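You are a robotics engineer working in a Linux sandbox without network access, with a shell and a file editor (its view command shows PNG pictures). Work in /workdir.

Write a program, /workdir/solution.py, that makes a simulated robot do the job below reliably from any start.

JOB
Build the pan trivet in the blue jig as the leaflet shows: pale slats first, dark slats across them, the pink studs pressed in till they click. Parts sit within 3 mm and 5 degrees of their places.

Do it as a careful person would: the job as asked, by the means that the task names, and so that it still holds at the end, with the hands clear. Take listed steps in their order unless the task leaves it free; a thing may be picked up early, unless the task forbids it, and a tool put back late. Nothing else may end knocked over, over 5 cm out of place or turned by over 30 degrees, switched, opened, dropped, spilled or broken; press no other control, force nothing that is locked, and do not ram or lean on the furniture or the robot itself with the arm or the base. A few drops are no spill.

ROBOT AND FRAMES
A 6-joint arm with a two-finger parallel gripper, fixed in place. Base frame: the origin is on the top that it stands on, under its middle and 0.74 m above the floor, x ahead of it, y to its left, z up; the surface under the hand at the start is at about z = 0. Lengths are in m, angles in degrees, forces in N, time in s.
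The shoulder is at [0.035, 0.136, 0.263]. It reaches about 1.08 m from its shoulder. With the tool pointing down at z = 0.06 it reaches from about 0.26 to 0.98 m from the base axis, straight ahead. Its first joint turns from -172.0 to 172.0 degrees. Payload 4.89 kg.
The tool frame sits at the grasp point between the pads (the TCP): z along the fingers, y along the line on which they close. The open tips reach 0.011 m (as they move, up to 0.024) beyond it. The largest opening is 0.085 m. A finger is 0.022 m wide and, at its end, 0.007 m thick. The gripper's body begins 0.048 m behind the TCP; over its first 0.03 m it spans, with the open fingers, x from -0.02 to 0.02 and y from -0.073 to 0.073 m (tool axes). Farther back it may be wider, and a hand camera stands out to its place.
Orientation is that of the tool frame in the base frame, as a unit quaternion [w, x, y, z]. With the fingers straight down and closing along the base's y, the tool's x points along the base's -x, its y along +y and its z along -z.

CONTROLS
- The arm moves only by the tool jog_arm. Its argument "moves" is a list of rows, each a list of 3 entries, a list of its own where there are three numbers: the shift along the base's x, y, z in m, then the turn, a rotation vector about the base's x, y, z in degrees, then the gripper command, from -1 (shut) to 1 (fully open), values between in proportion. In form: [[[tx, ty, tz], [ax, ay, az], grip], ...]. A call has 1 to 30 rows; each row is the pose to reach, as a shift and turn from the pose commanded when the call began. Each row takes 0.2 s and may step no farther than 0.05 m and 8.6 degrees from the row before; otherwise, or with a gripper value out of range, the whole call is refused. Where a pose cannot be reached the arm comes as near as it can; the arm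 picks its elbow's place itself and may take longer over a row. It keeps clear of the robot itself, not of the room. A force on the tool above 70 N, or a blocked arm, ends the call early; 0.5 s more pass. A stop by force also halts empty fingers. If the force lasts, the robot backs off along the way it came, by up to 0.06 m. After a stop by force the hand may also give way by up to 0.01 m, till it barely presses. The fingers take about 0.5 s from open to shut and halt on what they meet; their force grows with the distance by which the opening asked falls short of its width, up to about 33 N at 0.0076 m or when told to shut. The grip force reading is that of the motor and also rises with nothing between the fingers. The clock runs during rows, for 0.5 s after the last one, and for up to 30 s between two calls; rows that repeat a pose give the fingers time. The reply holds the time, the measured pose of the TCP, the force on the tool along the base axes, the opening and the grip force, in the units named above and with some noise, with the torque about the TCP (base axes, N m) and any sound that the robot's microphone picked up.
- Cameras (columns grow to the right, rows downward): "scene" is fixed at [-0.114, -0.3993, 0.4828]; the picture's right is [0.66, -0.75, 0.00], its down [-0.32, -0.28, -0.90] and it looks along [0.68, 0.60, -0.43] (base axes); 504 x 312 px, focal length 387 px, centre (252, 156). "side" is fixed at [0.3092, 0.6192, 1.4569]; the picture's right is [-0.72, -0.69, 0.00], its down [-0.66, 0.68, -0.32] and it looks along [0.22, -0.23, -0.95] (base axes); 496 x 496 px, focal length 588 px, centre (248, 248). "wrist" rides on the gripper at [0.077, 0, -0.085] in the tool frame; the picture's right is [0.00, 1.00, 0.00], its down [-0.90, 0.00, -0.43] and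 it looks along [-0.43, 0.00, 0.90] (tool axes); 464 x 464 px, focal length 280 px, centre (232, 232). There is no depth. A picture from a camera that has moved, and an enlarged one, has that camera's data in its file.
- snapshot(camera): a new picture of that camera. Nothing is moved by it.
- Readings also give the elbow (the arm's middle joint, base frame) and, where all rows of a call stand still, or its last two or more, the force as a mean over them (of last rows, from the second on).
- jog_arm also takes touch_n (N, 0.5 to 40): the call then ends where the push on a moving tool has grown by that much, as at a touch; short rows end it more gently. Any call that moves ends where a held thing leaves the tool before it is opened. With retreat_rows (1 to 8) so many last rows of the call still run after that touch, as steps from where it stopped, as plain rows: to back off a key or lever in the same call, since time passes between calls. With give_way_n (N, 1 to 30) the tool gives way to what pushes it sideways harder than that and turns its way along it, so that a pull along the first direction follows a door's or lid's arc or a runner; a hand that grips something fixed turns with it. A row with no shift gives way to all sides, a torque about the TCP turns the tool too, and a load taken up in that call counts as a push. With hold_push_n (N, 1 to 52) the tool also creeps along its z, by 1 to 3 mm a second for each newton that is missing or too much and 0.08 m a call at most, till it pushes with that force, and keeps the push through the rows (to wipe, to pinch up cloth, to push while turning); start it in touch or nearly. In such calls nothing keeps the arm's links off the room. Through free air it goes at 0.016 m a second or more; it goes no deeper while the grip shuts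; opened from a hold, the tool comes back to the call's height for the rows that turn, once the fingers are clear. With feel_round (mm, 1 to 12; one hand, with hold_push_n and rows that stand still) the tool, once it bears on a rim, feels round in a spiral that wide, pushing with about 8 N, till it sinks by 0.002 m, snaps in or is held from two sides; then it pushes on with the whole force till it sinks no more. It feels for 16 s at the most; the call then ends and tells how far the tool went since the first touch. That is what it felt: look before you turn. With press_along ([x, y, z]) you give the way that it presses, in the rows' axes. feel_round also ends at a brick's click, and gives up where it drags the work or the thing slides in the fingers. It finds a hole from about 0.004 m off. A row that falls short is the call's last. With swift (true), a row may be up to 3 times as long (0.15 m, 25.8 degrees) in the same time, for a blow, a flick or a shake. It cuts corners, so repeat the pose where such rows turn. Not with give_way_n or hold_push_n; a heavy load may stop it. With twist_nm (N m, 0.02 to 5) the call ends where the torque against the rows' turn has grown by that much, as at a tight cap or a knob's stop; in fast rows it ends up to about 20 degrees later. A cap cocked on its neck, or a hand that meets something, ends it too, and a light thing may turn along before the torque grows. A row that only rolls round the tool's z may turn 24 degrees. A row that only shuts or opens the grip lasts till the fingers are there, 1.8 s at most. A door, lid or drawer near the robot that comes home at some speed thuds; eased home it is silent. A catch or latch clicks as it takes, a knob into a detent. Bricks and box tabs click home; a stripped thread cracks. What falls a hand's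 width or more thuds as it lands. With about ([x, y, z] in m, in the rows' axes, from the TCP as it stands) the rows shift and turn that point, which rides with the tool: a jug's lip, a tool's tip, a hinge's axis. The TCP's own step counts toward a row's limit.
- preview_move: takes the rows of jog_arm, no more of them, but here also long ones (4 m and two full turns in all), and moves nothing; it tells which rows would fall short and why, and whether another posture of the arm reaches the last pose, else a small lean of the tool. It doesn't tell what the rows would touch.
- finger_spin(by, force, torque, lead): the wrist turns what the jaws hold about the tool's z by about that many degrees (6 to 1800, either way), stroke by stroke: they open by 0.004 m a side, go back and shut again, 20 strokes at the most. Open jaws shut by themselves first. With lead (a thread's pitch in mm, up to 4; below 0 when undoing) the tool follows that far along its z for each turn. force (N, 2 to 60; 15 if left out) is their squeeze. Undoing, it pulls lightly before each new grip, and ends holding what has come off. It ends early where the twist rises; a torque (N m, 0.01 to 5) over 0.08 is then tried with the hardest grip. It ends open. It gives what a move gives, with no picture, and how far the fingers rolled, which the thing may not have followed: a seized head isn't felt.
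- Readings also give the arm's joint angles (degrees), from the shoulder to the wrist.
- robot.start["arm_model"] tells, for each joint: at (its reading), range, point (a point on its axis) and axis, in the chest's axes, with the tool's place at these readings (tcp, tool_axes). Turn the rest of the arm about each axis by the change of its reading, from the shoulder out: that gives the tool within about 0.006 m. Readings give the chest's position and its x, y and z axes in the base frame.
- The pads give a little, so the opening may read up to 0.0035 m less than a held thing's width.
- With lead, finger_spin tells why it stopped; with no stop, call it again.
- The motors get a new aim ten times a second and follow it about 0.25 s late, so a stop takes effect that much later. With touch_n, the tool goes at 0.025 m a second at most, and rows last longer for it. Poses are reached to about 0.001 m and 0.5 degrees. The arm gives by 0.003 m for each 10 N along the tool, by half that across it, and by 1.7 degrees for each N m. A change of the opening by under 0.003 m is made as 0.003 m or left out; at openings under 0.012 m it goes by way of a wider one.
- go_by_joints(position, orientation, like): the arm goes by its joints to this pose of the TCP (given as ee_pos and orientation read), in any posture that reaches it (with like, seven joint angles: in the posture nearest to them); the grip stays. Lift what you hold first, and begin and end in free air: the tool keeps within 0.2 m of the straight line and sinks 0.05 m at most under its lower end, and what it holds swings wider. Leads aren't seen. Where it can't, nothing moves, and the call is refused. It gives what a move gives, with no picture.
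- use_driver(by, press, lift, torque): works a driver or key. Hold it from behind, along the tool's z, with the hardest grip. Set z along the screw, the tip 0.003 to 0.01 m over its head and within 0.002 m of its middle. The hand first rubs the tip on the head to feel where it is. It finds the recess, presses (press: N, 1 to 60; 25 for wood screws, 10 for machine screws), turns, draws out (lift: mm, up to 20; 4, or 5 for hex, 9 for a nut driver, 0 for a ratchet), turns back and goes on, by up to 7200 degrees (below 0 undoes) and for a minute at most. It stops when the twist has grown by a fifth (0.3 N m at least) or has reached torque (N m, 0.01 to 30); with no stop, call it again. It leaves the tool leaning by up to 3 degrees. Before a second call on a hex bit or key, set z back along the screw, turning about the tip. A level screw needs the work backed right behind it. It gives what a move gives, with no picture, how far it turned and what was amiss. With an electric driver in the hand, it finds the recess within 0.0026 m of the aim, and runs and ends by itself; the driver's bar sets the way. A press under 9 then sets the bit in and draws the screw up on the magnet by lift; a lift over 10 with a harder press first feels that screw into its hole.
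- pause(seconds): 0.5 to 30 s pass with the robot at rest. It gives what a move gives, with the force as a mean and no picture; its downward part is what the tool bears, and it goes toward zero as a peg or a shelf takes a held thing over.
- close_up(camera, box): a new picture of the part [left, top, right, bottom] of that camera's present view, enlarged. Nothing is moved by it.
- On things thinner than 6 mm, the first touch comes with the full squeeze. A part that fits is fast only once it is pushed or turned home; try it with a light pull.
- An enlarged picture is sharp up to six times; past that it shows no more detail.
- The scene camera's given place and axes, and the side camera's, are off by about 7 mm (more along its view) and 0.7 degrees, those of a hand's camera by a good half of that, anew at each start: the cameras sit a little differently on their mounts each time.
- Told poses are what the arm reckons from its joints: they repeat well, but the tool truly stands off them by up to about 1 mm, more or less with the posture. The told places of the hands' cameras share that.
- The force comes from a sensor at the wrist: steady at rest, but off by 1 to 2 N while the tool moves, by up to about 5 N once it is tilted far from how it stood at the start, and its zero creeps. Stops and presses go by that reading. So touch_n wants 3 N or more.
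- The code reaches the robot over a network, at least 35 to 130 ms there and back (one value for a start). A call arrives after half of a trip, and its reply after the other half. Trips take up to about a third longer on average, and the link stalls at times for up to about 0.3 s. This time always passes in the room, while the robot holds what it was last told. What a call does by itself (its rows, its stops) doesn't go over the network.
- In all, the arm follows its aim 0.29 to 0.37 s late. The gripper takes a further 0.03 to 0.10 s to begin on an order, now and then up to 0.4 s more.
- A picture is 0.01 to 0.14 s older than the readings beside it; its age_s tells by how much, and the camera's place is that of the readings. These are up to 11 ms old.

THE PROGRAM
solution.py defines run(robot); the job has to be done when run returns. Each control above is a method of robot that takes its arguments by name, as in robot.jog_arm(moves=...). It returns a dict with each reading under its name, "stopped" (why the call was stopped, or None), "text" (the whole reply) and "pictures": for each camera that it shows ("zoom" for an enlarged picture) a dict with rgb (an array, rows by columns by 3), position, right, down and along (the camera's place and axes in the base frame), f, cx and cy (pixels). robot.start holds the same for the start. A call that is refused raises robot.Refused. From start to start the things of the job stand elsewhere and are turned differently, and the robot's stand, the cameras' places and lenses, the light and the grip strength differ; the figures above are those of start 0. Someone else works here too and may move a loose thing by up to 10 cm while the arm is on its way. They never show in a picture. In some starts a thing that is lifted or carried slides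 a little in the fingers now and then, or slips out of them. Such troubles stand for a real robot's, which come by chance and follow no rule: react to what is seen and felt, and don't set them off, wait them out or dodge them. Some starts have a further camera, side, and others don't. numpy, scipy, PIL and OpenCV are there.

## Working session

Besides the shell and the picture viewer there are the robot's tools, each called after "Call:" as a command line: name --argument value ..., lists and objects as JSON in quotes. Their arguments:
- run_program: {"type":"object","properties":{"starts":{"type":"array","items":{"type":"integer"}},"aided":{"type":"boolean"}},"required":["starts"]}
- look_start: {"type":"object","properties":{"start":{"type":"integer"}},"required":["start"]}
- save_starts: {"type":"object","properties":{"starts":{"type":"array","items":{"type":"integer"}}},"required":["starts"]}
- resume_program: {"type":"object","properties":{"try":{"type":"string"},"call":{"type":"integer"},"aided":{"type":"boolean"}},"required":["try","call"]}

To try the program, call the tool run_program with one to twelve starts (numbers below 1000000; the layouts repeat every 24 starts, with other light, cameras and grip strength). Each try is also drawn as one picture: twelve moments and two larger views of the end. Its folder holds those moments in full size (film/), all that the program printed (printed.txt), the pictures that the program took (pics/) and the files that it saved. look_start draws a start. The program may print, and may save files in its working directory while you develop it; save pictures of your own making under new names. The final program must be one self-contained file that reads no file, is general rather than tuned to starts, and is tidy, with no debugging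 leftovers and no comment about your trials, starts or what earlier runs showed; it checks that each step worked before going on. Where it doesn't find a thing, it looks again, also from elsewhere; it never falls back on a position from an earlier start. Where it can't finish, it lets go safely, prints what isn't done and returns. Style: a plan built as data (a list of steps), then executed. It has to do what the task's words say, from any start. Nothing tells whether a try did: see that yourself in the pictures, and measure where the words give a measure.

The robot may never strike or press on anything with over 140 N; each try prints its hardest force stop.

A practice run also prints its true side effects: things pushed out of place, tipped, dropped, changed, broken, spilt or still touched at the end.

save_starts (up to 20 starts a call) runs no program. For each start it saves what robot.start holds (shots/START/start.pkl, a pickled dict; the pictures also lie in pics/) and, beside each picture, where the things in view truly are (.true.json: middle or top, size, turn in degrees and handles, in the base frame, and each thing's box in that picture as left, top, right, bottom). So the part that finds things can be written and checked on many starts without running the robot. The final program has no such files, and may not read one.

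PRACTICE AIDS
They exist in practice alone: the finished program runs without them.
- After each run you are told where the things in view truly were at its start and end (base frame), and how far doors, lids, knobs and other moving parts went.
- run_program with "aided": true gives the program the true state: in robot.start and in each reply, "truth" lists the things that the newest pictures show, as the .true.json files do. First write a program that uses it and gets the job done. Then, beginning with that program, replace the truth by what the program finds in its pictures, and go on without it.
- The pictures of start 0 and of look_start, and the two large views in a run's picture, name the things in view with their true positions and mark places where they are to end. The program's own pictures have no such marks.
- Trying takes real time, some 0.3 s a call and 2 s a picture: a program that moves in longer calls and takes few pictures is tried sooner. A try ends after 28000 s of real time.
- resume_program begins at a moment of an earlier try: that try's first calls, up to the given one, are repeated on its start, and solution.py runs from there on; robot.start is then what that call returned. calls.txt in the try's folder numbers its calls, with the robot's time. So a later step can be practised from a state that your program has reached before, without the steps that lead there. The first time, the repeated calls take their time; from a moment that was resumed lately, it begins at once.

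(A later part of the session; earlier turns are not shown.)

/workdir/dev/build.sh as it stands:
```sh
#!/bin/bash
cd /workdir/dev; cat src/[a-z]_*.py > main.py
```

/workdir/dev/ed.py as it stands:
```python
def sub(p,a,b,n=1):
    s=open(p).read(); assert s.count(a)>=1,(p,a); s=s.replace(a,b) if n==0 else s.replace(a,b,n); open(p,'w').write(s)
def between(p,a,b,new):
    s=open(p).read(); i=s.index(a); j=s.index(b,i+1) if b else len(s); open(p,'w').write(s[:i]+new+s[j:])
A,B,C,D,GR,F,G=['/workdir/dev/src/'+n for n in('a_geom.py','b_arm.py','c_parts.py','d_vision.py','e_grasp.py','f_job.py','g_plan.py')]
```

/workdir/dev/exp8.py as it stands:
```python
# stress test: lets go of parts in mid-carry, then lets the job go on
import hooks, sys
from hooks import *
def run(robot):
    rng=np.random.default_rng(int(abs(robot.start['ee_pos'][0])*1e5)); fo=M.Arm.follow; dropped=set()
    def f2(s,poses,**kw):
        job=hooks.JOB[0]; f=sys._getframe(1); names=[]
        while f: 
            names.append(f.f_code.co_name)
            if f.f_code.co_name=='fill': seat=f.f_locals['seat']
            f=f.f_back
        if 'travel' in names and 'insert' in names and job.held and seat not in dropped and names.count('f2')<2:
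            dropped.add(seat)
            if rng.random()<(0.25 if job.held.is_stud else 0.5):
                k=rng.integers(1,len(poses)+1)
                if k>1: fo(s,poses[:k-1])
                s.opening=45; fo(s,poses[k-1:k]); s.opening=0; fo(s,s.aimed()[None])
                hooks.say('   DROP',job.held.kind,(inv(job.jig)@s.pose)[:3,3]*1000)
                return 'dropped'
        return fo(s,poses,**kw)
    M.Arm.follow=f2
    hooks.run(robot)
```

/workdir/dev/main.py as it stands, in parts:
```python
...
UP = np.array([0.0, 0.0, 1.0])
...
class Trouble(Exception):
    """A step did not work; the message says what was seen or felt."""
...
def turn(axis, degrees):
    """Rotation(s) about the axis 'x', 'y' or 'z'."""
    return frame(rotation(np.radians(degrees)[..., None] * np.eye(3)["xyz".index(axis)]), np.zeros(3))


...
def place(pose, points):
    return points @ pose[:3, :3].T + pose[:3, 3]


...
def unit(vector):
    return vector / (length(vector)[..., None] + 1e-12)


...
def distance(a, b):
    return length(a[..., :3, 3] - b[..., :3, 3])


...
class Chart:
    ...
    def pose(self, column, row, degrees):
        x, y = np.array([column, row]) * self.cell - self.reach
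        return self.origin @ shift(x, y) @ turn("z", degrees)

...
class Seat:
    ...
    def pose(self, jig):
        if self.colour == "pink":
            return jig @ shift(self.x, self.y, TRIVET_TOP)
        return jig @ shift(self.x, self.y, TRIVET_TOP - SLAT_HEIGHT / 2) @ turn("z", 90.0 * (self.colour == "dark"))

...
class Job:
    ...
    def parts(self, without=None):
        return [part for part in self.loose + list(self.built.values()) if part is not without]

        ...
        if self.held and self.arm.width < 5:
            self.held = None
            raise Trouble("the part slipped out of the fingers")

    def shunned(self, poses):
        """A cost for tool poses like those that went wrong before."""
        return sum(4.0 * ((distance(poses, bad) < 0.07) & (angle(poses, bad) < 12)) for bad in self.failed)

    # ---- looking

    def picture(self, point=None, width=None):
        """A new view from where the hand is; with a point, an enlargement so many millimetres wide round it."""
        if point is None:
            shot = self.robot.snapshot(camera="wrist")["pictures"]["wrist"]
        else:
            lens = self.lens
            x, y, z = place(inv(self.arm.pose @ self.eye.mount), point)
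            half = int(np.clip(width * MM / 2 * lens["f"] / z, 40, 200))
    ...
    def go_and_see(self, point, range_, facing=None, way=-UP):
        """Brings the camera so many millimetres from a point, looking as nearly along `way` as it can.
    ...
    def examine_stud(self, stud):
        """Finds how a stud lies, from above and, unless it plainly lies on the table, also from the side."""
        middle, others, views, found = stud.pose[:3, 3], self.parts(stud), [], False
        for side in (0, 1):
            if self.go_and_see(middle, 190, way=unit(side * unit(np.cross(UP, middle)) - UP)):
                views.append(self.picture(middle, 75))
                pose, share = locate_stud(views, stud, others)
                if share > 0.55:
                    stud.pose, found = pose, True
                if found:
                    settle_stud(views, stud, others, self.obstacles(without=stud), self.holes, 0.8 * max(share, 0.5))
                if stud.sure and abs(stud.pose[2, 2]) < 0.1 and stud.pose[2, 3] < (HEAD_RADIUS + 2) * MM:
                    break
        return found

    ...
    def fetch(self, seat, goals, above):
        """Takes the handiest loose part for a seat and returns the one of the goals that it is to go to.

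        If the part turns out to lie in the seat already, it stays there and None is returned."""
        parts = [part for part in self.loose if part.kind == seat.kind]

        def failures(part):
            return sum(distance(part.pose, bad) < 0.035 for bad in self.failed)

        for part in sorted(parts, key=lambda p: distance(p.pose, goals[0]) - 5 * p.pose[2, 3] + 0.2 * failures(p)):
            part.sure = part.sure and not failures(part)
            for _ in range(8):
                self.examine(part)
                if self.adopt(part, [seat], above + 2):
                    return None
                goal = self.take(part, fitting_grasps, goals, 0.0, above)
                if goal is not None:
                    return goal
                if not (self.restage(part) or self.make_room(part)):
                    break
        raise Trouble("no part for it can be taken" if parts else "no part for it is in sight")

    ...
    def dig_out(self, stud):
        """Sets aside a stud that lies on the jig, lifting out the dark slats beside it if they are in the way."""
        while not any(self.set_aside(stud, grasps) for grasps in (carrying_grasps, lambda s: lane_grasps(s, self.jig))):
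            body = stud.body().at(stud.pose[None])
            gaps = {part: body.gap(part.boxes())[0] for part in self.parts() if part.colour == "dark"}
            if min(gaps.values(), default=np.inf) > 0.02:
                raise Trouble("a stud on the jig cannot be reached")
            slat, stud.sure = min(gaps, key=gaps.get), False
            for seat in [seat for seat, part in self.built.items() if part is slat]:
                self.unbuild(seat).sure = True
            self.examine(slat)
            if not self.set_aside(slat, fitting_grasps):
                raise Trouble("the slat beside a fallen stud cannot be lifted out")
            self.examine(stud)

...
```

Call:
run_program --starts '[1014,1008,1009,1010,1012,1013]'

```text
start 1014: the program ran to its end; ended at 1354 s after 687 calls; force stops 0; side effects: none; picture: runs/042_start1014/film.png
truly, at the start (base frame, m): long pale slat middle [0.32, -0.321, 0.011], turned -1.0 degrees; short pale slat middle [0.324, -0.27, 0.011], turned -5.0 degrees; long pale slat middle [0.328, -0.225, 0.011], turned 4.0 degrees; long pale slat middle [0.363, -0.158, 0.011], turned 1.0 degrees; short pale slat middle [0.295, -0.125, 0.011], turned 0.0 degrees; short dark slat middle [0.328, -0.685, 0.011], turned -5.0 degrees; long dark slat middle [0.319, -0.725, 0.011], turned 0.0 degrees; long dark slat middle [0.346, -0.782, 0.011], turned -2.0 degrees; short dark slat middle [0.323, -0.847, 0.011], turned 1.0 degrees; long dark slat middle [0.345, -0.916, 0.011], turned -14.0 degrees; silicone stud middle [0.455, -0.104, 0.008], turned 105.0 degrees; silicone stud middle [0.24, -0.367, 0.008], turned -128.0 degrees; silicone stud middle [0.099, -0.489, 0.008], turned -42.0 degrees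; silicone stud middle [0.018, -0.71, 0.008], turned -81.0 degrees; silicone stud middle [0.165, -0.892, 0.008], turned 30.0 degrees
truly, at the end (base frame, m): long pale slat middle [0.285, -0.5, 0.023], turned -90.0 degrees; short pale slat middle [0.365, -0.5, 0.023], turned -90.0 degrees; long pale slat middle [0.325, -0.5, 0.023], turned 90.0 degrees; long pale slat middle [0.245, -0.5, 0.023], turned 90.0 degrees; short pale slat middle [0.205, -0.5, 0.023], turned -90.0 degrees; short dark slat middle [0.286, -0.581, 0.023], turned 0.0 degrees; long dark slat middle [0.286, -0.501, 0.023], turned 0.0 degrees; long dark slat middle [0.285, -0.541, 0.023], turned 180.0 degrees; short dark slat middle [0.285, -0.42, 0.023], turned 0.0 degrees; long dark slat middle [0.285, -0.46, 0.023], turned 0.0 degrees; silicone stud middle [0.225, -0.46, 0.035], turned 12.0 degrees; silicone stud middle [0.345, -0.46, 0.035], turned -31.0 degrees; silicone stud middle [0.346, -0.501, 0.035], turned -147.0 degrees; silicone stud middle [0.345, -0.541, 0.035], turned 13.0 degrees; silicone stud middle [0.226, -0.501, 0.035], turned 83.0 degrees; silicone stud middle [0.225, -0.541, 0.035], turned -33.0 degrees
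lay the long pale slat at (0, 40): the part slipped out of the fingers
lay the short pale slat at (0, 80): the part slipped out of the fingers
lay the long dark slat at (0, 0): the part slipped out of the fingers
lay the long dark slat at (40, 0): the part slipped out of the fingers
lay the long dark slat at (-40, 0): the part slipped out of the fingers
lay the short dark slat at (80, 0): the part slipped out of the fingers
lay the short dark slat at (80, 0): the part slipped out of the fingers
lay the short dark slat at (-80, 0): the part slipped out of the fingers
press in the stud at (-40, -60): the part slipped out of the fingers
the trivet is built

start 1008: the program ran to its end; ended at 1560 s after 799 calls; force stops 0; side effects: none; picture: runs/042_start1008/film.png
truly, at the start (base frame, m): long pale slat middle [0.787, 0.314, 0.011], turned -51.0 degrees; short pale slat middle [0.818, 0.356, 0.011], turned -47.0 degrees; long pale slat middle [0.859, 0.379, 0.011], turned -49.0 degrees; long pale slat middle [0.843, 0.604, 0.011], turned 141.0 degrees; short pale slat middle [0.903, 0.442, 0.011], turned -24.0 degrees; short dark slat middle [0.525, 0.074, 0.011], turned -50.0 degrees; long dark slat middle [0.511, 0.019, 0.011], turned -48.0 degrees; long dark slat middle [0.489, -0.027, 0.011], turned -40.0 degrees; short dark slat middle [0.406, -0.024, 0.011], turned -53.0 degrees; long dark slat middle [0.363, -0.058, 0.011], turned -50.0 degrees; silicone stud middle [0.576, 0.337, 0.008], turned 177.0 degrees; silicone stud middle [0.379, 0.082, 0.008], turned 103.0 degrees; silicone stud middle [0.356, -0.164, 0.008], turned -13.0 degrees
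truly, at the end (base frame, m): long pale slat middle [0.626, 0.223, 0.023], turned -135.0 degrees; short pale slat middle [0.683, 0.167, 0.023], turned -135.0 degrees; long pale slat middle [0.654, 0.195, 0.023], turned -135.0 degrees; long pale slat middle [0.598, 0.251, 0.023], turned -135.0 degrees; short pale slat middle [0.569, 0.28, 0.023], turned 45.0 degrees; short dark slat middle [0.57, 0.166, 0.023], turned -45.0 degrees; long dark slat middle [0.626, 0.224, 0.023], turned 135.0 degrees; long dark slat middle [0.597, 0.195, 0.023], turned -45.0 degrees; short dark slat middle [0.682, 0.28, 0.023], turned -45.0 degrees; long dark slat middle [0.655, 0.251, 0.023], turned -45.0 degrees; silicone stud middle [0.555, 0.237, 0.035], turned 125.0 degrees; silicone stud middle [0.697, 0.209, 0.035], turned -152.0 degrees; silicone stud middle [0.669, 0.181, 0.035], turned 63.0 degrees; silicone stud middle [0.584, 0.266, 0.035], turned -82.0 degrees; silicone stud middle [0.64, 0.153, 0.035], turned 123.0 degrees; silicone stud middle [0.612, 0.294, 0.035], turned 101.0 degrees
lay the long pale slat at (0, 0): the part slipped out of the fingers
lay the long pale slat at (0, -40): the part slipped out of the fingers
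lay the long pale slat at (0, -40): the part is not where it was
lay the short pale slat at (0, -80): the part slipped out of the fingers
lay the long dark slat at (0, 0): the part slipped out of the fingers
lay the long dark slat at (-40, 0): the fingers did not close on the part
lay the long dark slat at (-40, 0): the part slipped out of the fingers
lay the short dark slat at (80, 0): the part slipped out of the fingers
lay the short dark slat at (-80, 0): the part slipped out of the fingers
press in the stud at (0, 60): the part slipped out of the fingers
press in the stud at (40, 60): the part slipped out of the fingers
press in the stud at (40, 60): the part slipped out of the fingers
the trivet is built

start 1009: the program ran to its end; ended at 2098 s after 1064 calls; force stops 0; side effects: none; picture: runs/042_start1009/film.png
truly, at the start (base frame, m): long pale slat middle [0.483, -0.053, 0.011], turned 57.0 degrees; short pale slat middle [0.402, -0.038, 0.011], turned 45.0 degrees; long pale slat middle [0.396, 0.007, 0.011], turned 45.0 degrees; long pale slat middle [0.382, 0.044, 0.011], turned 47.0 degrees; short pale slat middle [0.329, 0.132, 0.011], turned -62.0 degrees; short dark slat middle [0.664, -0.336, 0.011], turned 45.0 degrees; long dark slat middle [0.783, -0.313, 0.011], turned 37.0 degrees; long dark slat middle [0.832, -0.345, 0.011], turned 40.0 degrees; short dark slat middle [0.792, -0.445, 0.011], turned 45.0 degrees; long dark slat middle [0.838, -0.458, 0.011], turned 43.0 degrees; silicone stud middle [0.2, -0.086, 0.008], turned -18.0 degrees; silicone stud middle [0.403, -0.314, 0.008], turned 126.0 degrees; silicone stud middle [0.668, -0.389, 0.008], turned -35.0 degrees; silicone stud middle [0.66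, -0.503, 0.008], turned 76.0 degrees; silicone stud middle [0.918, -0.438, 0.008], turned 158.0 degrees; leaflet middle [0.729, 0.027, 0.133], turned -49.0 degrees
truly, at the end (base frame, m): long pale slat middle [0.555, -0.223, 0.023], turned 136.0 degrees; short pale slat middle [0.612, -0.166, 0.023], turned -44.0 degrees; long pale slat middle [0.583, -0.195, 0.023], turned 136.0 degrees; long pale slat middle [0.527, -0.251, 0.023], turned -44.0 degrees; short pale slat middle [0.498, -0.279, 0.023], turned -45.0 degrees; short dark slat middle [0.612, -0.279, 0.023], turned 45.0 degrees; long dark slat middle [0.555, -0.223, 0.023], turned 45.0 degrees; long dark slat middle [0.583, -0.251, 0.023], turned 45.0 degrees; short dark slat middle [0.498, -0.167, 0.023], turned 45.0 degrees; long dark slat middle [0.526, -0.195, 0.023], turned 45.0 degrees; silicone stud middle [0.541, -0.293, 0.035], turned 172.0 degrees; silicone stud middle [0.569, -0.153, 0.035], turned -145.0 degrees; silicone stud middle [0.626, -0.209, 0.035], turned -133.0 degrees; silicone stud middle [0.598, -0.18, 0.035], turned -169.0 degrees; silicone stud middle [0.513, -0.265, 0.035], turned 36.0 degrees; silicone stud middle [0.484, -0.237, 0.035], turned 78.0 degrees
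lay the long pale slat at (0, 0): the part slipped out of the fingers
lay the long pale slat at (0, -40): the part slipped out of the fingers
lay the short pale slat at (0, 80): the part slipped out of the fingers
lay the short pale slat at (0, -80): the part slipped out of the fingers
lay the long dark slat at (40, 0): the part slipped out of the fingers
lay the short dark slat at (80, 0): the part slipped out of the fingers
press in the stud at (0, 60): the part slipped out of the fingers
press in the stud at (40, -60): the part slipped out of the fingers
press in the stud at (-40, -60): the part slipped out of the fingers
clear the jig of stray studs: a stud on the jig cannot be reached
clear the jig of stray studs: a stud on the jig cannot be reached
clear the jig of stray studs: a stud on the jig cannot be reached
clear the jig of stray studs: a stud on the jig cannot be reached
clear the jig of stray studs: a stud on the jig cannot be reached
clear the jig of stray studs: a stud on the jig cannot be reached
the trivet is built

start 1010: the program ran to its end; ended at 1153 s after 610 calls; force stops 0; side effects: none; picture: runs/042_start1010/film.png
truly, at the start (base frame, m): long pale slat middle [0.497, -0.061, 0.011], turned 42.0 degrees; short pale slat middle [0.483, -0.012, 0.011], turned 42.0 degrees; long pale slat middle [0.422, 0.047, 0.011], turned 43.0 degrees; long pale slat middle [0.396, 0.078, 0.011], turned 45.0 degrees; short pale slat middle [0.301, 0.097, 0.011], turned 42.0 degrees; short dark slat middle [0.773, -0.213, 0.011], turned 35.0 degrees; long dark slat middle [0.804, -0.314, 0.011], turned 46.0 degrees; long dark slat middle [0.82, -0.346, 0.011], turned 45.0 degrees; short dark slat middle [0.822, -0.427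, 0.011], turned 49.0 degrees; long dark slat middle [0.957, -0.405, 0.011], turned 53.0 degrees; silicone stud middle [0.412, 0.16, 0.008], turned -121.0 degrees; silicone stud middle [0.336, -0.074, 0.013], turned -45.0 degrees; silicone stud middle [0.391, -0.215, 0.008], turned 60.0 degrees; silicone stud middle [0.447, -0.249, 0.008], turned 111.0 degrees; silicone stud middle [0.66, -0.466, 0.008], turned -60.0 degrees; silicone stud middle [0.807, -0.506, 0.008], turned 147.0 degrees
truly, at the end (base frame, m): long pale slat middle [0.59, -0.188, 0.023], turned -45.0 degrees; short pale slat middle [0.647, -0.131, 0.023], turned -45.0 degrees; long pale slat middle [0.619, -0.159, 0.023], turned 135.0 degrees; long pale slat middle [0.562, -0.216, 0.023], turned -45.0 degrees; short pale slat middle [0.534, -0.245, 0.023], turned -45.0 degrees; short dark slat middle [0.647, -0.244, 0.023], turned 45.0 degrees; long dark slat middle [0.591, -0.188, 0.023], turned 45.0 degrees; long dark slat middle [0.619, -0.216, 0.023], turned 45.0 degrees; short dark slat middle [0.534, -0.131, 0.023], turned 45.0 degrees; long dark slat middle [0.562, -0.16, 0.023], turned 45.0 degrees; silicone stud middle [0.52, -0.202, 0.035], turned -139.0 degrees; silicone stud middle [0.605, -0.117, 0.035], turned 12.0 degrees; silicone stud middle [0.661, -0.173, 0.035], turned -137.0 degrees; silicone stud middle [0.633, -0.145, 0.035], turned -143.0 degrees; silicone stud middle [0.549, -0.23, 0.035], turned 149.0 degrees; silicone stud middle [0.576, -0.258, 0.035], turned -103.0 degrees
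lay the short pale slat at (0, 80): the part slipped out of the fingers
lay the long dark slat at (0, 0): the part slipped out of the fingers
lay the long dark slat at (40, 0): the part slipped out of the fingers
lay the long dark slat at (-40, 0): the part slipped out of the fingers
press in the stud at (0, -60): the part slipped out of the fingers
the trivet is built

start 1012: the program ran to its end; ended at 1269 s after 630 calls; force stops 0; side effects: none; picture: runs/042_start1012/film.png
truly, at the start (base frame, m): long pale slat middle [0.337, -0.226, 0.011], turned -9.0 degrees; short pale slat middle [0.295, -0.175, 0.011], turned 0.0 degrees; long pale slat middle [0.369, -0.132, 0.011], turned -6.0 degrees; long pale slat middle [0.384, 0.057, 0.011], turned -169.0 degrees; short pale slat middle [0.313, -0.017, 0.011], turned -4.0 degrees; short dark slat middle [0.372, -0.553, 0.011], turned 22.0 degrees; long dark slat middle [0.344, -0.636, 0.011], turned 5.0 degrees; long dark slat middle [0.356, -0.684, 0.011], turned 5.0 degrees; short dark slat middle [0.311, -0.746, 0.011], turned 16.0 degrees; long dark slat middle [0.245, -0.809, 0.011], turned 7.0 degrees; silicone stud middle [0.458, -0.056, 0.008], turned 43.0 degrees; silicone stud middle [0.446, -0.288, 0.008], turned 137.0 degrees; silicone stud middle [0.128, -0.543, 0.008], turned -119.0 degrees; silicone stud middle [0.185, -0.66, 0.013], turned -90.0 degrees; silicone stud middle [0.123, -0.731, 0.008], turned 73.0 degrees; leaflet middle [0.592, -0.421, 0.133], turned -95.0 degrees
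truly, at the end (base frame, m): long pale slat middle [0.285, -0.4, 0.023], turned -90.0 degrees; short pale slat middle [0.365, -0.4, 0.023], turned 90.0 degrees; long pale slat middle [0.325, -0.4, 0.023], turned -90.0 degrees; long pale slat middle [0.245, -0.4, 0.023], turned 90.0 degrees; short pale slat middle [0.205, -0.4, 0.023], turned -90.0 degrees; short dark slat middle [0.285, -0.48, 0.023], turned 0.0 degrees; long dark slat middle [0.285, -0.4, 0.023], turned 0.0 degrees; long dark slat middle [0.285, -0.44, 0.023], turned 0.0 degrees; short dark slat middle [0.285, -0.32, 0.023], turned 0.0 degrees; long dark slat middle [0.285, -0.36, 0.023], turned 0.0 degrees; silicone stud middle [0.225, -0.36, 0.035], turned -3.0 degrees; silicone stud middle [0.225, -0.4, 0.035], turned -10.0 degrees; silicone stud middle [0.345, -0.4, 0.035], turned -147.0 degrees; silicone stud middle [0.345, -0.36, 0.035], turned -167.0 degrees; silicone stud middle [0.345, -0.44, 0.035], turned -23.0 degrees; silicone stud middle [0.225, -0.44, 0.035], turned -123.0 degrees
lay the long pale slat at (0, 40): the part slipped out of the fingers
lay the long pale slat at (0, -40): the part slipped out of the fingers
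lay the short pale slat at (0, 80): the part slipped out of the fingers
lay the long dark slat at (40, 0): the part slipped out of the fingers
lay the short dark slat at (80, 0): the part slipped out of the fingers
press in the stud at (0, 60): the part slipped out of the fingers
press in the stud at (40, 60): the part slipped out of the fingers
the trivet is built

start 1013: the program ran to its end; ended at 1027 s after 535 calls; force stops 0; side effects: none; picture: runs/042_start1013/film.png
truly, at the start (base frame, m): long pale slat middle [0.304, -0.327, 0.011], turned 9.0 degrees; short pale slat middle [0.31, -0.267, 0.011], turned 12.0 degrees; long pale slat middle [0.391, -0.214, 0.011], turned 2.0 degrees; long pale slat middle [0.335, -0.175, 0.011], turned 0.0 degrees; short pale slat middle [0.37, -0.107, 0.011], turned -36.0 degrees; short dark slat middle [0.247, -0.664, 0.011], turned -9.0 degrees; long dark slat middle [0.343, -0.72, 0.011], turned -7.0 degrees; long dark slat middle [0.341, -0.776, 0.011], turned 6.0 degrees; short dark slat middle [0.185, -0.86, 0.011], turned 30.0 degrees; long dark slat middle [0.399, -0.889, 0.011], turned 12.0 degrees; silicone stud middle [0.223, -0.106, 0.008], turned 175.0 degrees; silicone stud middle [0.185, -0.24, 0.013], turned -90.0 degrees; silicone stud middle [0.164, -0.558, 0.008], turned 123.0 degrees; silicone stud middle [0.087, -0.566, 0.008], turned 155.0 degrees; silicone stud middle [0.185, -0.76, 0.013], turned -90.0 degrees; silicone stud middle [0.214, -0.803, 0.008], turned -60.0 degrees
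truly, at the end (base frame, m): long pale slat middle [0.285, -0.5, 0.023], turned 90.0 degrees; short pale slat middle [0.365, -0.5, 0.023], turned 90.0 degrees; long pale slat middle [0.325, -0.5, 0.023], turned -90.0 degrees; long pale slat middle [0.245, -0.5, 0.023], turned -90.0 degrees; short pale slat middle [0.205, -0.5, 0.023], turned -90.0 degrees; short dark slat middle [0.285, -0.58, 0.023], turned 0.0 degrees; long dark slat middle [0.285, -0.5, 0.023], turned 0.0 degrees; long dark slat middle [0.285, -0.54, 0.023], turned 0.0 degrees; short dark slat middle [0.285, -0.42, 0.023], turned 0.0 degrees; long dark slat middle [0.286, -0.46, 0.023], turned 0.0 degrees; silicone stud middle [0.226, -0.46, 0.035], turned 0.0 degrees; silicone stud middle [0.346, -0.46, 0.035], turned -45.0 degrees; silicone stud middle [0.345, -0.501, 0.035], turned 160.0 degrees; silicone stud middle [0.225, -0.5, 0.035], turned 66.0 degrees; silicone stud middle [0.345, -0.54, 0.035], turned -100.0 degrees; silicone stud middle [0.225, -0.54, 0.035], turned -7.0 degrees
lay the long pale slat at (0, 0): the part slipped out of the fingers
lay the short pale slat at (0, -80): the part slipped out of the fingers
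lay the long dark slat at (40, 0): the part slipped out of the fingers
lay the short dark slat at (-80, 0): the part slipped out of the fingers
press in the stud at (0, -60): the part slipped out of the fingers
the trivet is built
```

```bash
cd /workdir; grep -ac DROP runs/042_*/trace.txt; grep -a -c "draw_clear<" runs/042_*/trace.txt; n=$(grep -an "DROP" runs/042_start1009/trace.txt | tail -1 | cut -d: -f1); tail -n +$n runs/042_start1009/trace.txt | grep -av "track\|grip<\|    t[0-9]" | cut -c1-150 | uniq -c | head -90
```

```text
runs/042_start1008/trace.txt:9
runs/042_start1009/trace.txt:9
runs/042_start1010/trace.txt:5
runs/042_start1012/trace.txt:7
runs/042_start1013/trace.txt:4
runs/042_start1014/trace.txt:6
runs/042_start1008/trace.txt:0
runs/042_start1009/trace.txt:0
runs/042_start1010/trace.txt:0
runs/042_start1012/trace.txt:0
runs/042_start1013/trace.txt:0
runs/042_start1014/trace.txt:0
      1    DROP ('pink', 0) [-40.3 -79.   75.9]
      1     TRAVEL the part slipped out of the fingers goal [ 471.8 -250.5   76.1  -49.2  120.4   24.1] is [ 470.7 -250.4   75.9  -48.4  120.5   24.3] ang 0.7
      1 TROUBLE the part slipped out of the fingers call 803
      1 STEP find the loose parts t1602 real1149 call 803
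      1     parts [181, 182, 183, 184, 185] pi0(-62,-59,27)0
      1 STEP clear the jig of stray studs t1617 real1157 call 814
      1     examined 187 ('pink', 0) [ -61.3  -57.2   19.6   29.6 -132.2   12.3] z [ 0.7 -0.  -0.7] False True
      2     choose None pink [-61.3 -57.2  19.6]
      1     choose dark open 30 lean 0/0 camup 0.0 tip [20.  0.  4.] t0.1
      1     choose dark open 30 lean 0/0 camup 0.0 tip [20.  0.  4.] t0.0
      1     examined 190 ('pink', 0) [-60.6 -57.1  17.2  10.8 -50.6  22.5] z [ 0.8 -0.   0.6] False True
      2     choose None pink [-60.6 -57.1  17.2]
      1     choose dark open 30 lean 0/0 camup 0.0 tip [-20.   0.   4.] t0.1
      1     choose dark open 30 lean 0/0 camup 0.0 tip [-20.   0.   4.] t0.0
      1     examined 193 ('pink', 0) [ -61.1  -57.    23.7   29.2 -131.9   12.2] z [ 0.7 -0.  -0.7] False True
      2     choose None pink [-61.1 -57.   23.7]
      1 TROUBLE a stud on the jig cannot be reached call 848
      1 STEP find the loose parts t1682 real1202 call 848
      1     parts [194, 195, 196, 197, 198] da130(-200,60,11)0 da210(0,-180,11)0 pi0(60,-179,27)0 pi0(-64,-59,17)0
      1 STEP clear the jig of stray studs t1695 real1210 call 858
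      1     examined 200 ('pink', 0) [ -61.2  -57.    22.9   29.3 -132.1   12.2] z [ 0.7 -0.  -0.7] False True
      2     choose None pink [-61.2 -57.   22.9]
      1 TROUBLE a stud on the jig cannot be reached call 862
      1 STEP find the loose parts t1703 real1217 call 862
      1     parts [201, 202, 203, 204, 205] da130(-200,60,11)0 da210(0,-180,11)0 pi0(-61,-60,17)0 pi0(60,-179,27)0
      1 STEP clear the jig of stray studs t1722 real1227 call 872
      1     examined 207 ('pink', 0) [ -61.2  -57.2   23.4   29.2 -132.2   12.2] z [ 0.7 -0.  -0.7] False True
      2     choose None pink [-61.2 -57.2  23.4]
      1 TROUBLE a stud on the jig cannot be reached call 876
      1 STEP find the loose parts t1730 real1233 call 876
      1     parts [208, 209, 210, 211, 212] da130(-200,60,11)0 da210(0,-180,11)0 pi0(60,-179,27)0 pi0(-64,-59,17)0
      1 STEP clear the jig of stray studs t1748 real1242 call 886
      1     examined 214 ('pink', 0) [ -61.2  -57.2   23.5   29.2 -132.2   12.2] z [ 0.7 -0.  -0.7] False True
      2     choose None pink [-61.2 -57.2  23.5]
      1 TROUBLE a stud on the jig cannot be reached call 890
      1 STEP find the loose parts t1756 real1249 call 890
      1     parts [215, 216, 217, 218, 219] da130(-200,60,11)0 da210(0,-180,11)0 pi0(60,-180,27)0 pi0(-64,-59,17)0
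      1 STEP clear the jig of stray studs t1770 real1258 call 900
      1     examined 221 ('pink', 0) [ -61.4  -57.1   23.3   29.2 -132.5   12.1] z [ 0.7 -0.  -0.7] False True
      2     choose None pink [-61.4 -57.1  23.3]
      1 TROUBLE a stud on the jig cannot be reached call 904
      1 STEP find the loose parts t1778 real1265 call 904
      1     parts [222, 223, 224, 225, 226] da130(-200,60,11)0 da210(0,-180,11)0 pi0(60,-180,27)0 pi0(-64,-59,17)0
      1 STEP clear the jig of stray studs t1797 real1275 call 914
      1     examined 228 ('pink', 0) [ -61.4  -57.    22.9   29.3 -132.1   12.2] z [ 0.7 -0.  -0.7] False True
      2     choose None pink [-61.4 -57.   22.9]
      1 TROUBLE a stud on the jig cannot be reached call 918
      1 STEP find the loose parts t1805 real1282 call 918
      1     parts [229, 230, 231, 232, 233] da130(-200,60,11)0 da210(0,-180,11)0 pi0(-66,-58,27)0 pi0(60,-180,27)0
      1 STEP clear the jig of stray studs t1820 real1291 call 928
      1     examined 235 ('pink', 0) [-61.  -57.3  15.8  10.2 -52.   20.5] z [ 0.8 -0.   0.6] False True
      1     choose pink open 30 lean 0/7 camup 0.0 tip [-1.9 -1.4  2.2] t1.6
      1     choose None pink [-62.5 -54.8  15.3]
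      1     choose pink open 36 lean 0/30 camup 0.0 tip [ 1.1 -1.8  7.5] t0.1
      1     choose pink open 36 lean 0/32 camup 0.0 tip [ 1.5 -1.5  7.4] t0.1
      1 STEP lay the long dark slat at (-40, 0) t1856 real1316 call 945
      1     examined 239 ('dark', 210) [   0.5 -180.1   11.1    0.1   -0.2  179.5] z [ 0. -0.  1.] True True
      1     choose dark open 30 lean 0/0 camup 0.0 tip [-20.   0.   4.] t0.0
      1     choose dark open 30 lean 0/0 camup -0.0 tip [-20.   0.   4.] t0.0
      1 STEP find the loose parts t1897 real1342 call 965
      1     parts [242, 243, 244, 245, 246] da130(-200,60,11)0 pi0(203,15,7)0 pi0(-40,60,39)0
      1 STEP clear the jig of stray studs t1914 real1351 call 975
      1     examined 248 ('pink', 0) [ -39.8   60.2   33.8   -0.1   -0.1 -111.1] z [ 0. -0.  1.] True True
      1 STEP lay the short dark slat at (-80, 0) t1921 real1356 call 979
      1     examined 250 ('dark', 130) [-200.4   60.4   10.8    0.4    0.1   89.5] z [0. 0. 1.] True True
      2     choose dark open 30 lean 0/0 camup -0.0 tip [20.  0.  4.] t0.0
      1 STEP find the loose parts t1958 real1379 call 999
      1     parts [253, 254, 255, 256, 257] pi0(203,15,7)0
      1 STEP clear the jig of stray studs t1975 real1387 call 1009
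      1 STEP press in the stud at (-40, 60) t1975 real1387 call 1009
      1 STEP press in the stud at (-40, -60) t1996 real1403 call 1021
      1     examined 260 ('pink', 0) [ 203.5   15.2    9.7  -53.  -171.6   -0.2] z [ 0. -0. -1.] True True
      1     choose None pink [203.5  15.2   9.7]
      1     choose pink open 30 lean 30/60 camup -0.5 tip [-3.6  0.   3.2] t0.6
      1     choose pink open 30 lean 38/52 camup -0.6 tip [-4.8  0.   1.8] t0.5
      1     examined 262 ('pink', 0) [191.3  49.3   7.4  93.2 -49.6  93.6] z [1. 0. 0.] True True
      2     choose pink open 30 lean 45/45 camup 0.7 tip [1.5 0.  4.3] t0.0
      1 STEP check the trivet t2088 real1477 call 1059
      1 END t2098 real1483 mount [ 3.5 -2.3  2.6 -0.  -0.  -0.5]
```

```bash
cd /workdir/dev; python3 - <<'E'
from ed import *
sub(F,'''        parts = [part for part in self.loose if part.kind == seat.kind]

        def failures(part):
            return sum(distance(part.pose, bad) < 0.035 for bad in self.failed)

        for part in sorted(parts, key=lambda p: distance(p.pose, goals[0]) - 5 * p.pose[2, 3] + 0.2 * failures(p)):
            part.sure = part.sure and not failures(part)
''','''        parts = [part for part in self.loose if part.kind == seat.kind]
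        for part in sorted(parts, key=lambda p: distance(p.pose, goals[0]) - 5 * p.pose[2, 3] + 0.2 * self.failures(p)):
            part.sure = part.sure and not self.failures(part)
''')
sub(F,'''    # ---- looking
''','''    def failures(self, part):
        """How often something went wrong where a part lies."""
        return sum(distance(part.pose, bad) < 0.035 for bad in self.failed)

    # ---- looking
''')
sub(F,'''        """Finds how a stud lies, from above and, unless it plainly lies on the table, also from the side."""
        middle, others, views, found = stud.pose[:3, 3], self.parts(stud), [], False
        for side in (0, 1):
            if self.go_and_see(middle, 190, way=unit(side * unit(np.cross(UP, middle)) - UP)):
''','''        """Finds how a stud lies, from above and, unless it plainly lies on the table, also from the side.

        After each failure at its place, that is another side."""
        middle, others, views, found = stud.pose[:3, 3], self.parts(stud), [], False
        across = place(turn("z", 135.0 * self.failures(stud)), unit(np.cross(UP, middle)))
        for side in (0, 1):
            if self.go_and_see(middle, 190, way=unit(side * across - UP)):
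''')
sub(F,'''> 0.02:
                raise Trouble("a stud on the jig cannot be reached")''','''> 0.02:
                self.failed.append(stud.pose)
                raise Trouble("a stud on the jig cannot be reached")''')
E
./build.sh; python3 lint.py; sed -i 's/0.25 if job.held.is_stud else 0.5/0.45 if job.held.is_stud else 0.4/' exp8.py; cat ../solution.py
```

```text
1776 lines; longest 120
['            print(f"{step.name}: {trouble}")', '    print("not done: " + "; ".join(left) if left else "the trivet is built")']
import sys; sys.path.insert(0,'/workdir/dev')
from exp8 import run
```

Call:
run_program --starts '[1011,1015,1017,1022,1029,1030]'

```text
start 1011: the program ran to its end; ended at 1680 s after 857 calls; force stops 0; side effects: none; picture: runs/043_start1011/film.png
truly, at the start (base frame, m): long pale slat middle [0.453, -0.172, 0.011], turned 50.0 degrees; short pale slat middle [0.463, -0.082, 0.011], turned 33.0 degrees; long pale slat middle [0.444, -0.029, 0.011], turned 43.0 degrees; long pale slat middle [0.415, 0.011, 0.011], turned 47.0 degrees; short pale slat middle [0.323, 0.01, 0.011], turned 26.0 degrees; short dark slat middle [0.746, -0.369, 0.011], turned 44.0 degrees; long dark slat middle [0.781, -0.389, 0.011], turned 43.0 degrees; long dark slat middle [0.827, -0.422, 0.011], turned 43.0 degrees; short dark slat middle [0.843, -0.464, 0.011], turned 40.0 degrees; long dark slat middle [0.92, -0.537, 0.011], turned 88.0 degrees; silicone stud middle [0.308, -0.209, 0.008], turned -109.0 degrees; silicone stud middle [0.336, -0.145, 0.013], turned -45.0 degrees; silicone stud middle [0.564, -0.064, 0.008], turned -38.0 degrees; silicone stud middle [0.522, -0.459, 0.008], turned 179.0 degrees; silicone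 stud middle [0.703, -0.513, 0.013], turned -45.0 degrees; silicone stud middle [0.813, -0.621, 0.008], turned -56.0 degrees
truly, at the end (base frame, m): long pale slat middle [0.591, -0.258, 0.023], turned -45.0 degrees; short pale slat middle [0.647, -0.202, 0.023], turned -45.0 degrees; long pale slat middle [0.619, -0.23, 0.023], turned -45.0 degrees; long pale slat middle [0.562, -0.287, 0.023], turned 135.0 degrees; short pale slat middle [0.534, -0.315, 0.023], turned 135.0 degrees; short dark slat middle [0.647, -0.315, 0.023], turned -135.0 degrees; long dark slat middle [0.59, -0.258, 0.023], turned 45.0 degrees; long dark slat middle [0.62, -0.287, 0.023], turned 45.0 degrees; short dark slat middle [0.534, -0.202, 0.023], turned -135.0 degrees; long dark slat middle [0.562, -0.23, 0.023], turned -135.0 degrees; silicone stud middle [0.548, -0.301, 0.035], turned -120.0 degrees; silicone stud middle [0.605, -0.188, 0.035], turned 7.0 degrees; silicone stud middle [0.633, -0.216, 0.035], turned -131.0 degrees; silicone stud middle [0.662, -0.244, 0.035], turned -137.0 degrees; silicone stud middle [0.577, -0.329, 0.035], turned 166.0 degrees; silicone stud middle [0.52, -0.273, 0.035], turned 35.0 degrees
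lay the long pale slat at (0, 40): the part slipped out of the fingers
lay the long pale slat at (0, -40): the part slipped out of the fingers
lay the short pale slat at (0, -80): the part slipped out of the fingers
lay the short pale slat at (0, -80): the part slipped out of the fingers
lay the long dark slat at (0, 0): the part slipped out of the fingers
lay the long dark slat at (40, 0): the part slipped out of the fingers
lay the long dark slat at (40, 0): the part is not where it was
lay the short dark slat at (80, 0): the part slipped out of the fingers
lay the short dark slat at (-80, 0): the part slipped out of the fingers
lay the short dark slat at (-80, 0): the part slipped out of the fingers
press in the stud at (40, 60): the part slipped out of the fingers
press in the stud at (0, -60): the part slipped out of the fingers
press in the stud at (40, -60): the part slipped out of the fingers
press in the stud at (-40, -60): the part slipped out of the fingers
the trivet is built

start 1015: the program ran to its end; ended at 717 s after 327 calls; force stops 0; side effects: none; picture: runs/043_start1015/film.png
truly, at the start (base frame, m): long pale slat middle [0.502, -0.028, 0.011], turned 45.0 degrees; short pale slat middle [0.524, 0.042, 0.011], turned 46.0 degrees; long pale slat middle [0.441, 0.054, 0.011], turned 50.0 degrees; long pale slat middle [0.396, 0.078, 0.011], turned 45.0 degrees; short pale slat middle [0.213, 0.058, 0.011], turned -145.0 degrees; short dark slat middle [0.75, -0.255, 0.011], turned 40.0 degrees; long dark slat middle [0.774, -0.321, 0.011], turned 39.0 degrees; long dark slat middle [0.817, -0.365, 0.011], turned 42.0 degrees; short dark slat middle [0.837, -0.4, 0.011], turned 43.0 degrees; long dark slat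 middle [0.865, -0.431, 0.011], turned 42.0 degrees; silicone stud middle [0.254, -0.135, 0.008], turned 155.0 degrees; silicone stud middle [0.336, -0.074, 0.013], turned -45.0 degrees; silicone stud middle [0.628, 0.018, 0.008], turned -80.0 degrees; silicone stud middle [0.515, -0.313, 0.008], turned 151.0 degrees; silicone stud middle [0.588, -0.464, 0.008], turned 148.0 degrees; silicone stud middle [1.029, -0.358, 0.008], turned 134.0 degrees
truly, at the end (base frame, m): long pale slat middle [0.59, -0.187, 0.023], turned -45.0 degrees; short pale slat middle [0.525, 0.042, 0.011], turned 46.0 degrees; long pale slat middle [0.618, -0.159, 0.023], turned 135.0 degrees; long pale slat middle [0.481, -0.398, 0.105], turned -102.0 degrees; short pale slat middle [0.213, 0.058, 0.011], turned -145.0 degrees; short dark slat middle [0.75, -0.255, 0.011], turned 40.0 degrees; long dark slat middle [0.774, -0.321, 0.011], turned 39.0 degrees; long dark slat middle [0.817, -0.365, 0.011], turned 42.0 degrees; short dark slat middle [0.837, -0.4, 0.011], turned 43.0 degrees; long dark slat middle [0.865, -0.431, 0.011], turned 42.0 degrees; silicone stud middle [0.254, -0.135, 0.008], turned 155.0 degrees; silicone stud middle [0.336, -0.074, 0.013], turned -45.0 degrees; silicone stud middle [0.628, 0.018, 0.008], turned -80.0 degrees; silicone stud middle [0.515, -0.313, 0.008], turned 151.0 degrees; silicone stud middle [0.588, -0.464, 0.008], turned 148.0 degrees; silicone stud middle [1.029, -0.358, 0.008], turned 134.0 degrees
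lay the long pale slat at (0, 0): the fingers met something
lay the long pale slat at (0, 0): the part slipped out of the fingers
lay the long pale slat at (0, 40): the part slipped out of the fingers
lay the long pale slat at (0, -40): the part slipped out of the fingers
lay the long pale slat at (0, -40): the part slipped out of the fingers
lay the long pale slat at (0, -40): the part is not where it was
lay the long pale slat at (0, -40): no part for it is in sight
lay the long pale slat at (0, -40): the part is not where it was
lay the long pale slat at (0, -40): no part for it is in sight
lay the long pale slat at (0, -40): no part for it is in sight
lay the long pale slat at (0, -40): no part for it is in sight
not done: lay the long pale slat at (0, -40); lay the short pale slat at (0, 80); lay the short pale slat at (0, -80); check the pale slats; lay the long dark slat at (0, 0); lay the long dark slat at (40, 0); lay the long dark slat at (-40, 0); lay the short dark slat at (80, 0); lay the short dark slat at (-80, 0); check the dark slats; press in the stud at (0, 60); press in the stud at (40, 60); press in the stud at (-40, 60); press in the stud at (0, -60); press in the stud at (40, -60); press in the stud at (-40, -60); check the trivet

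start 1017: the program ran to its end; ended at 1351 s after 693 calls; force stops 0; side effects: none; picture: runs/043_start1017/film.png
truly, at the start (base frame, m): long pale slat middle [0.688, 0.239, 0.011], turned -41.0 degrees; short pale slat middle [0.786, 0.236, 0.011], turned -35.0 degrees; long pale slat middle [0.792, 0.303, 0.011], turned -49.0 degrees; long pale slat middle [0.832, 0.336, 0.011], turned -45.0 degrees; short pale slat middle [0.903, 0.365, 0.011], turned -22.0 degrees; short dark slat middle [0.433, 0.054, 0.011], turned -41.0 degrees; long dark slat middle [0.434, -0.043, 0.011], turned -47.0 degrees; long dark slat middle [0.397, -0.07, 0.011], turned -43.0 degrees; short dark slat middle [0.34, -0.097, 0.011], turned -40.0 degrees; long dark slat middle [0.335, -0.171, 0.011], turned -52.0 degrees; silicone stud middle [0.536, 0.497, 0.008], turned -92.0 degrees; silicone stud middle [0.668, 0.407, 0.013], turned -135.0 degrees; silicone stud middle [0.403, 0.238, 0.008], turned 120.0 degrees; silicone stud middle [0.464, 0.271, 0.008], turned -58.0 degrees; silicone stud middle [0.224, 0.099, 0.008], turned -5.0 degrees; silicone stud middle [0.325, -0.279, 0.008], turned 137.0 degrees
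truly, at the end (base frame, m): long pale slat middle [0.555, 0.152, 0.023], turned -135.0 degrees; short pale slat middle [0.612, 0.095, 0.023], turned 45.0 degrees; long pale slat middle [0.584, 0.124, 0.023], turned -135.0 degrees; long pale slat middle [0.527, 0.18, 0.023], turned 45.0 degrees; short pale slat middle [0.499, 0.209, 0.023], turned -135.0 degrees; short dark slat middle [0.499, 0.095, 0.023], turned -45.0 degrees; long dark slat middle [0.555, 0.152, 0.023], turned 135.0 degrees; long dark slat middle [0.527, 0.124, 0.023], turned -45.0 degrees; short dark slat middle [0.612, 0.208, 0.023], turned -45.0 degrees; long dark slat middle [0.583, 0.18, 0.023], turned -45.0 degrees; silicone stud middle [0.484, 0.166, 0.035], turned -82.0 degrees; silicone stud middle [0.626, 0.138, 0.035], turned -71.0 degrees; silicone stud middle [0.569, 0.081, 0.035], turned 137.0 degrees; silicone stud middle [0.597, 0.11, 0.035], turned -177.0 degrees; silicone stud middle [0.513, 0.195, 0.035], turned -34.0 degrees; silicone stud middle [0.541, 0.223, 0.035], turned 149.0 degrees
lay the long pale slat at (0, 0): the part slipped out of the fingers
lay the long pale slat at (0, 40): the part slipped out of the fingers
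lay the long pale slat at (0, -40): the part slipped out of the fingers
lay the long pale slat at (0, -40): the part is not where it was
lay the long pale slat at (0, -40): the part is not where it was
lay the long pale slat at (0, -40): the part is not where it was
lay the long dark slat at (0, 0): the part slipped out of the fingers
lay the short dark slat at (80, 0): the part slipped out of the fingers
lay the short dark slat at (-80, 0): the part slipped out of the fingers
press in the stud at (-40, 60): the part slipped out of the fingers
press in the stud at (0, -60): the part slipped out of the fingers
the trivet is built

start 1022: the program ran to its end; ended at 538 s after 294 calls; force stops 0; side effects: none; picture: runs/043_start1022/film.png
truly, at the start (base frame, m): long pale slat middle [0.322, -0.328, 0.011], turned -6.0 degrees; short pale slat middle [0.306, -0.256, 0.011], turned -1.0 degrees; long pale slat middle [0.418, -0.214, 0.011], turned -1.0 degrees; long pale slat middle [0.326, -0.178, 0.011], turned 0.0 degrees; short pale slat middle [0.227, -0.109, 0.011], turned -23.0 degrees; short dark slat middle [0.303, -0.657, 0.011], turned -1.0 degrees; long dark slat middle [0.35, -0.724, 0.011], turned 2.0 degrees; long dark slat middle [0.329, -0.769, 0.011], turned 5.0 degrees; short dark slat middle [0.31, -0.819, 0.011], turned -8.0 degrees; long dark slat middle [0.342, -0.877, 0.011], turned -8.0 degrees; silicone stud middle [0.471, -0.138, 0.008], turned 96.0 degrees; silicone stud middle [0.185, -0.24, 0.013], turned -90.0 degrees; silicone stud middle [0.154, -0.619, 0.008], turned 74.0 degrees; silicone stud middle [0.13, -0.358, 0.008], turned 154.0 degrees; silicone stud middle [0.185, -0.76, 0.013], turned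 -90.0 degrees; silicone stud middle [0.347, -0.946, 0.008], turned 53.0 degrees
truly, at the end (base frame, m): long pale slat middle [0.285, -0.5, 0.023], turned -90.0 degrees; short pale slat middle [0.365, -0.5, 0.023], turned -90.0 degrees; long pale slat middle [0.325, -0.5, 0.023], turned 90.0 degrees; long pale slat middle [0.245, -0.5, 0.023], turned -90.0 degrees; short pale slat middle [0.205, -0.5, 0.023], turned -90.0 degrees; short dark slat middle [0.303, -0.666, 0.011], turned 1.0 degrees; long dark slat middle [0.324, -0.644, 0.008], turned 2.0 degrees; long dark slat middle [0.285, -0.5, 0.023], turned 0.0 degrees; short dark slat middle [0.31, -0.819, 0.011], turned -8.0 degrees; long dark slat middle [0.286, -0.541, 0.023], turned 0.0 degrees; silicone stud middle [0.471, -0.138, 0.008], turned 96.0 degrees; silicone stud middle [0.185, -0.24, 0.013], turned -90.0 degrees; silicone stud middle [0.154, -0.619, 0.008], turned 74.0 degrees; silicone stud middle [0.13, -0.358, 0.008], turned 154.0 degrees; silicone stud middle [0.185, -0.76, 0.013], turned -90.0 degrees; silicone stud middle [0.347, -0.946, 0.008], turned 53.0 degrees
lay the long pale slat at (0, 0): the part slipped out of the fingers
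lay the long dark slat at (0, 0): the part slipped out of the fingers
lay the long dark slat at (-40, 0): no part for it can be taken
lay the long dark slat at (-40, 0): no part for it can be taken
lay the long dark slat at (-40, 0): no part for it can be taken
lay the long dark slat at (-40, 0): no part for it can be taken
lay the long dark slat at (-40, 0): no part for it can be taken
lay the long dark slat at (-40, 0): no part for it can be taken
lay the long dark slat at (-40, 0): no part for it can be taken
lay the long dark slat at (-40, 0): no part for it can be taken
not done: lay the long dark slat at (-40, 0); lay the short dark slat at (80, 0); lay the short dark slat at (-80, 0); check the dark slats; press in the stud at (0, 60); press in the stud at (40, 60); press in the stud at (-40, 60); press in the stud at (0, -60); press in the stud at (40, -60); press in the stud at (-40, -60); check the trivet

start 1029: the program ran to its end; ended at 1390 s after 722 calls; force stops 0; side effects: none; picture: runs/043_start1029/film.png
truly, at the start (base frame, m): long pale slat middle [0.505, -0.125, 0.011], turned 51.0 degrees; short pale slat middle [0.549, -0.002, 0.011], turned 49.0 degrees; long pale slat middle [0.496, 0.041, 0.011], turned 46.0 degrees; long pale slat middle [0.421, 0.052, 0.011], turned 47.0 degrees; short pale slat middle [0.412, 0.126, 0.011], turned 45.0 degrees; short dark slat middle [0.691, -0.382, 0.011], turned 27.0 degrees; long dark slat middle [0.824, -0.332, 0.011], turned 49.0 degrees; long dark slat middle [0.867, -0.376, 0.011], turned 43.0 degrees; short dark slat middle [0.851, -0.451, 0.011], turned 41.0 degrees; long dark slat middle [0.963, -0.39, 0.011], turned 45.0 degrees; silicone stud middle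 [0.332, 0.048, 0.008], turned -28.0 degrees; silicone stud middle [0.37, -0.108, 0.013], turned -45.0 degrees; silicone stud middle [0.417, -0.31, 0.008], turned 112.0 degrees; silicone stud middle [0.503, -0.428, 0.008], turned -157.0 degrees; silicone stud middle [0.738, -0.476, 0.013], turned -45.0 degrees; silicone stud middle [0.977, -0.482, 0.008], turned 67.0 degrees
truly, at the end (base frame, m): long pale slat middle [0.625, -0.221, 0.023], turned 135.0 degrees; short pale slat middle [0.681, -0.165, 0.023], turned -46.0 degrees; long pale slat middle [0.653, -0.193, 0.023], turned -45.0 degrees; long pale slat middle [0.597, -0.25, 0.023], turned -45.0 degrees; short pale slat middle [0.568, -0.278, 0.023], turned -46.0 degrees; short dark slat middle [0.681, -0.278, 0.023], turned 45.0 degrees; long dark slat middle [0.624, -0.222, 0.023], turned 45.0 degrees; long dark slat middle [0.652, -0.25, 0.023], turned 45.0 degrees; short dark slat middle [0.568, -0.165, 0.023], turned 45.0 degrees; long dark slat middle [0.597, -0.193, 0.023], turned 45.0 degrees; silicone stud middle [0.555, -0.235, 0.035], turned -170.0 degrees; silicone stud middle [0.639, -0.15, 0.035], turned -94.0 degrees; silicone stud middle [0.582, -0.264, 0.035], turned 77.0 degrees; silicone stud middle [0.695, -0.207, 0.035], turned -131.0 degrees; silicone stud middle [0.667, -0.179, 0.035], turned -58.0 degrees; silicone stud middle [0.61, -0.293, 0.035], turned 33.0 degrees
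lay the long pale slat at (0, 0): the part slipped out of the fingers
lay the long pale slat at (0, -40): the part slipped out of the fingers
lay the long dark slat at (0, 0): the part slipped out of the fingers
lay the long dark slat at (40, 0): the part slipped out of the fingers
lay the long dark slat at (-40, 0): the part slipped out of the fingers
lay the short dark slat at (-80, 0): the part slipped out of the fingers
press in the stud at (0, 60): the part slipped out of the fingers
press in the stud at (-40, 60): the part slipped out of the fingers
press in the stud at (0, -60): the part slipped out of the fingers
press in the stud at (0, -60): the stud does not stand in its hole
the trivet is built

start 1030: the program ran to its end; ended at 2003 s after 983 calls; force stops 0; side effects: none; picture: runs/043_start1030/film.png
truly, at the start (base frame, m): long pale slat middle [0.538, -0.003, 0.011], turned 41.0 degrees; short pale slat middle [0.439, -0.041, 0.011], turned 45.0 degrees; long pale slat middle [0.447, 0.06, 0.011], turned 43.0 degrees; long pale slat middle [0.395, 0.073, 0.011], turned 46.0 degrees; short pale slat middle [0.374, 0.17, 0.011], turned -130.0 degrees; short dark slat middle [0.702, -0.302, 0.011], turned 36.0 degrees; long dark slat middle [0.782, -0.315, 0.011], turned 47.0 degrees; long dark slat middle [0.832, -0.336, 0.011], turned 38.0 degrees; short dark slat middle [0.827, -0.41, 0.011], turned 45.0 degrees; long dark slat middle [0.917, -0.378, 0.011], turned 43.0 degrees; silicone stud middle [0.505, 0.035, 0.008], turned 15.0 degrees; silicone stud middle [0.53, -0.349, 0.008], turned 177.0 degrees; silicone stud middle [0.637, -0.024, 0.008], turned 174.0 degrees; silicone stud middle [0.704, -0.442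, 0.013], turned -45.0 degrees; silicone stud middle [0.92, -0.457, 0.008], turned -40.0 degrees
truly, at the end (base frame, m): long pale slat middle [0.59, -0.187, 0.023], turned -45.0 degrees; short pale slat middle [0.647, -0.13, 0.023], turned -45.0 degrees; long pale slat middle [0.618, -0.159, 0.023], turned -45.0 degrees; long pale slat middle [0.562, -0.215, 0.023], turned -45.0 degrees; short pale slat middle [0.533, -0.244, 0.023], turned 135.0 degrees; short dark slat middle [0.647, -0.244, 0.023], turned 45.0 degrees; long dark slat middle [0.619, -0.215, 0.023], turned -135.0 degrees; long dark slat middle [0.562, -0.158, 0.023], turned 45.0 degrees; short dark slat middle [0.534, -0.131, 0.023], turned 45.0 degrees; long dark slat middle [0.59, -0.187, 0.023], turned 45.0 degrees; silicone stud middle [0.519, -0.201, 0.035], turned -120.0 degrees; silicone stud middle [0.604, -0.116, 0.035], turned -110.0 degrees; silicone stud middle [0.661, -0.173, 0.035], turned -139.0 degrees; silicone stud middle [0.633, -0.145, 0.035], turned -11.0 degrees; silicone stud middle [0.548, -0.23, 0.035], turned 78.0 degrees; silicone stud middle [0.576, -0.258, 0.035], turned 30.0 degrees
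lay the long pale slat at (0, 40): the part slipped out of the fingers
lay the long pale slat at (0, -40): the part slipped out of the fingers
lay the short pale slat at (0, 80): the part slipped out of the fingers
lay the long dark slat at (0, 0): the part slipped out of the fingers
lay the long dark slat at (0, 0): the fingers did not close on the part
lay the long dark slat at (40, 0): the part slipped out of the fingers
press in the stud at (0, 60): the part slipped out of the fingers
clear the jig of stray studs: the fingers met something
press in the stud at (40, 60): the part slipped out of the fingers
press in the stud at (-40, 60): the part slipped out of the fingers
press in the stud at (0, -60): the part slipped out of the fingers
press in the stud at (40, -60): the part slipped out of the fingers
press in the stud at (-40, -60): the part slipped out of the fingers
the trivet is built
```

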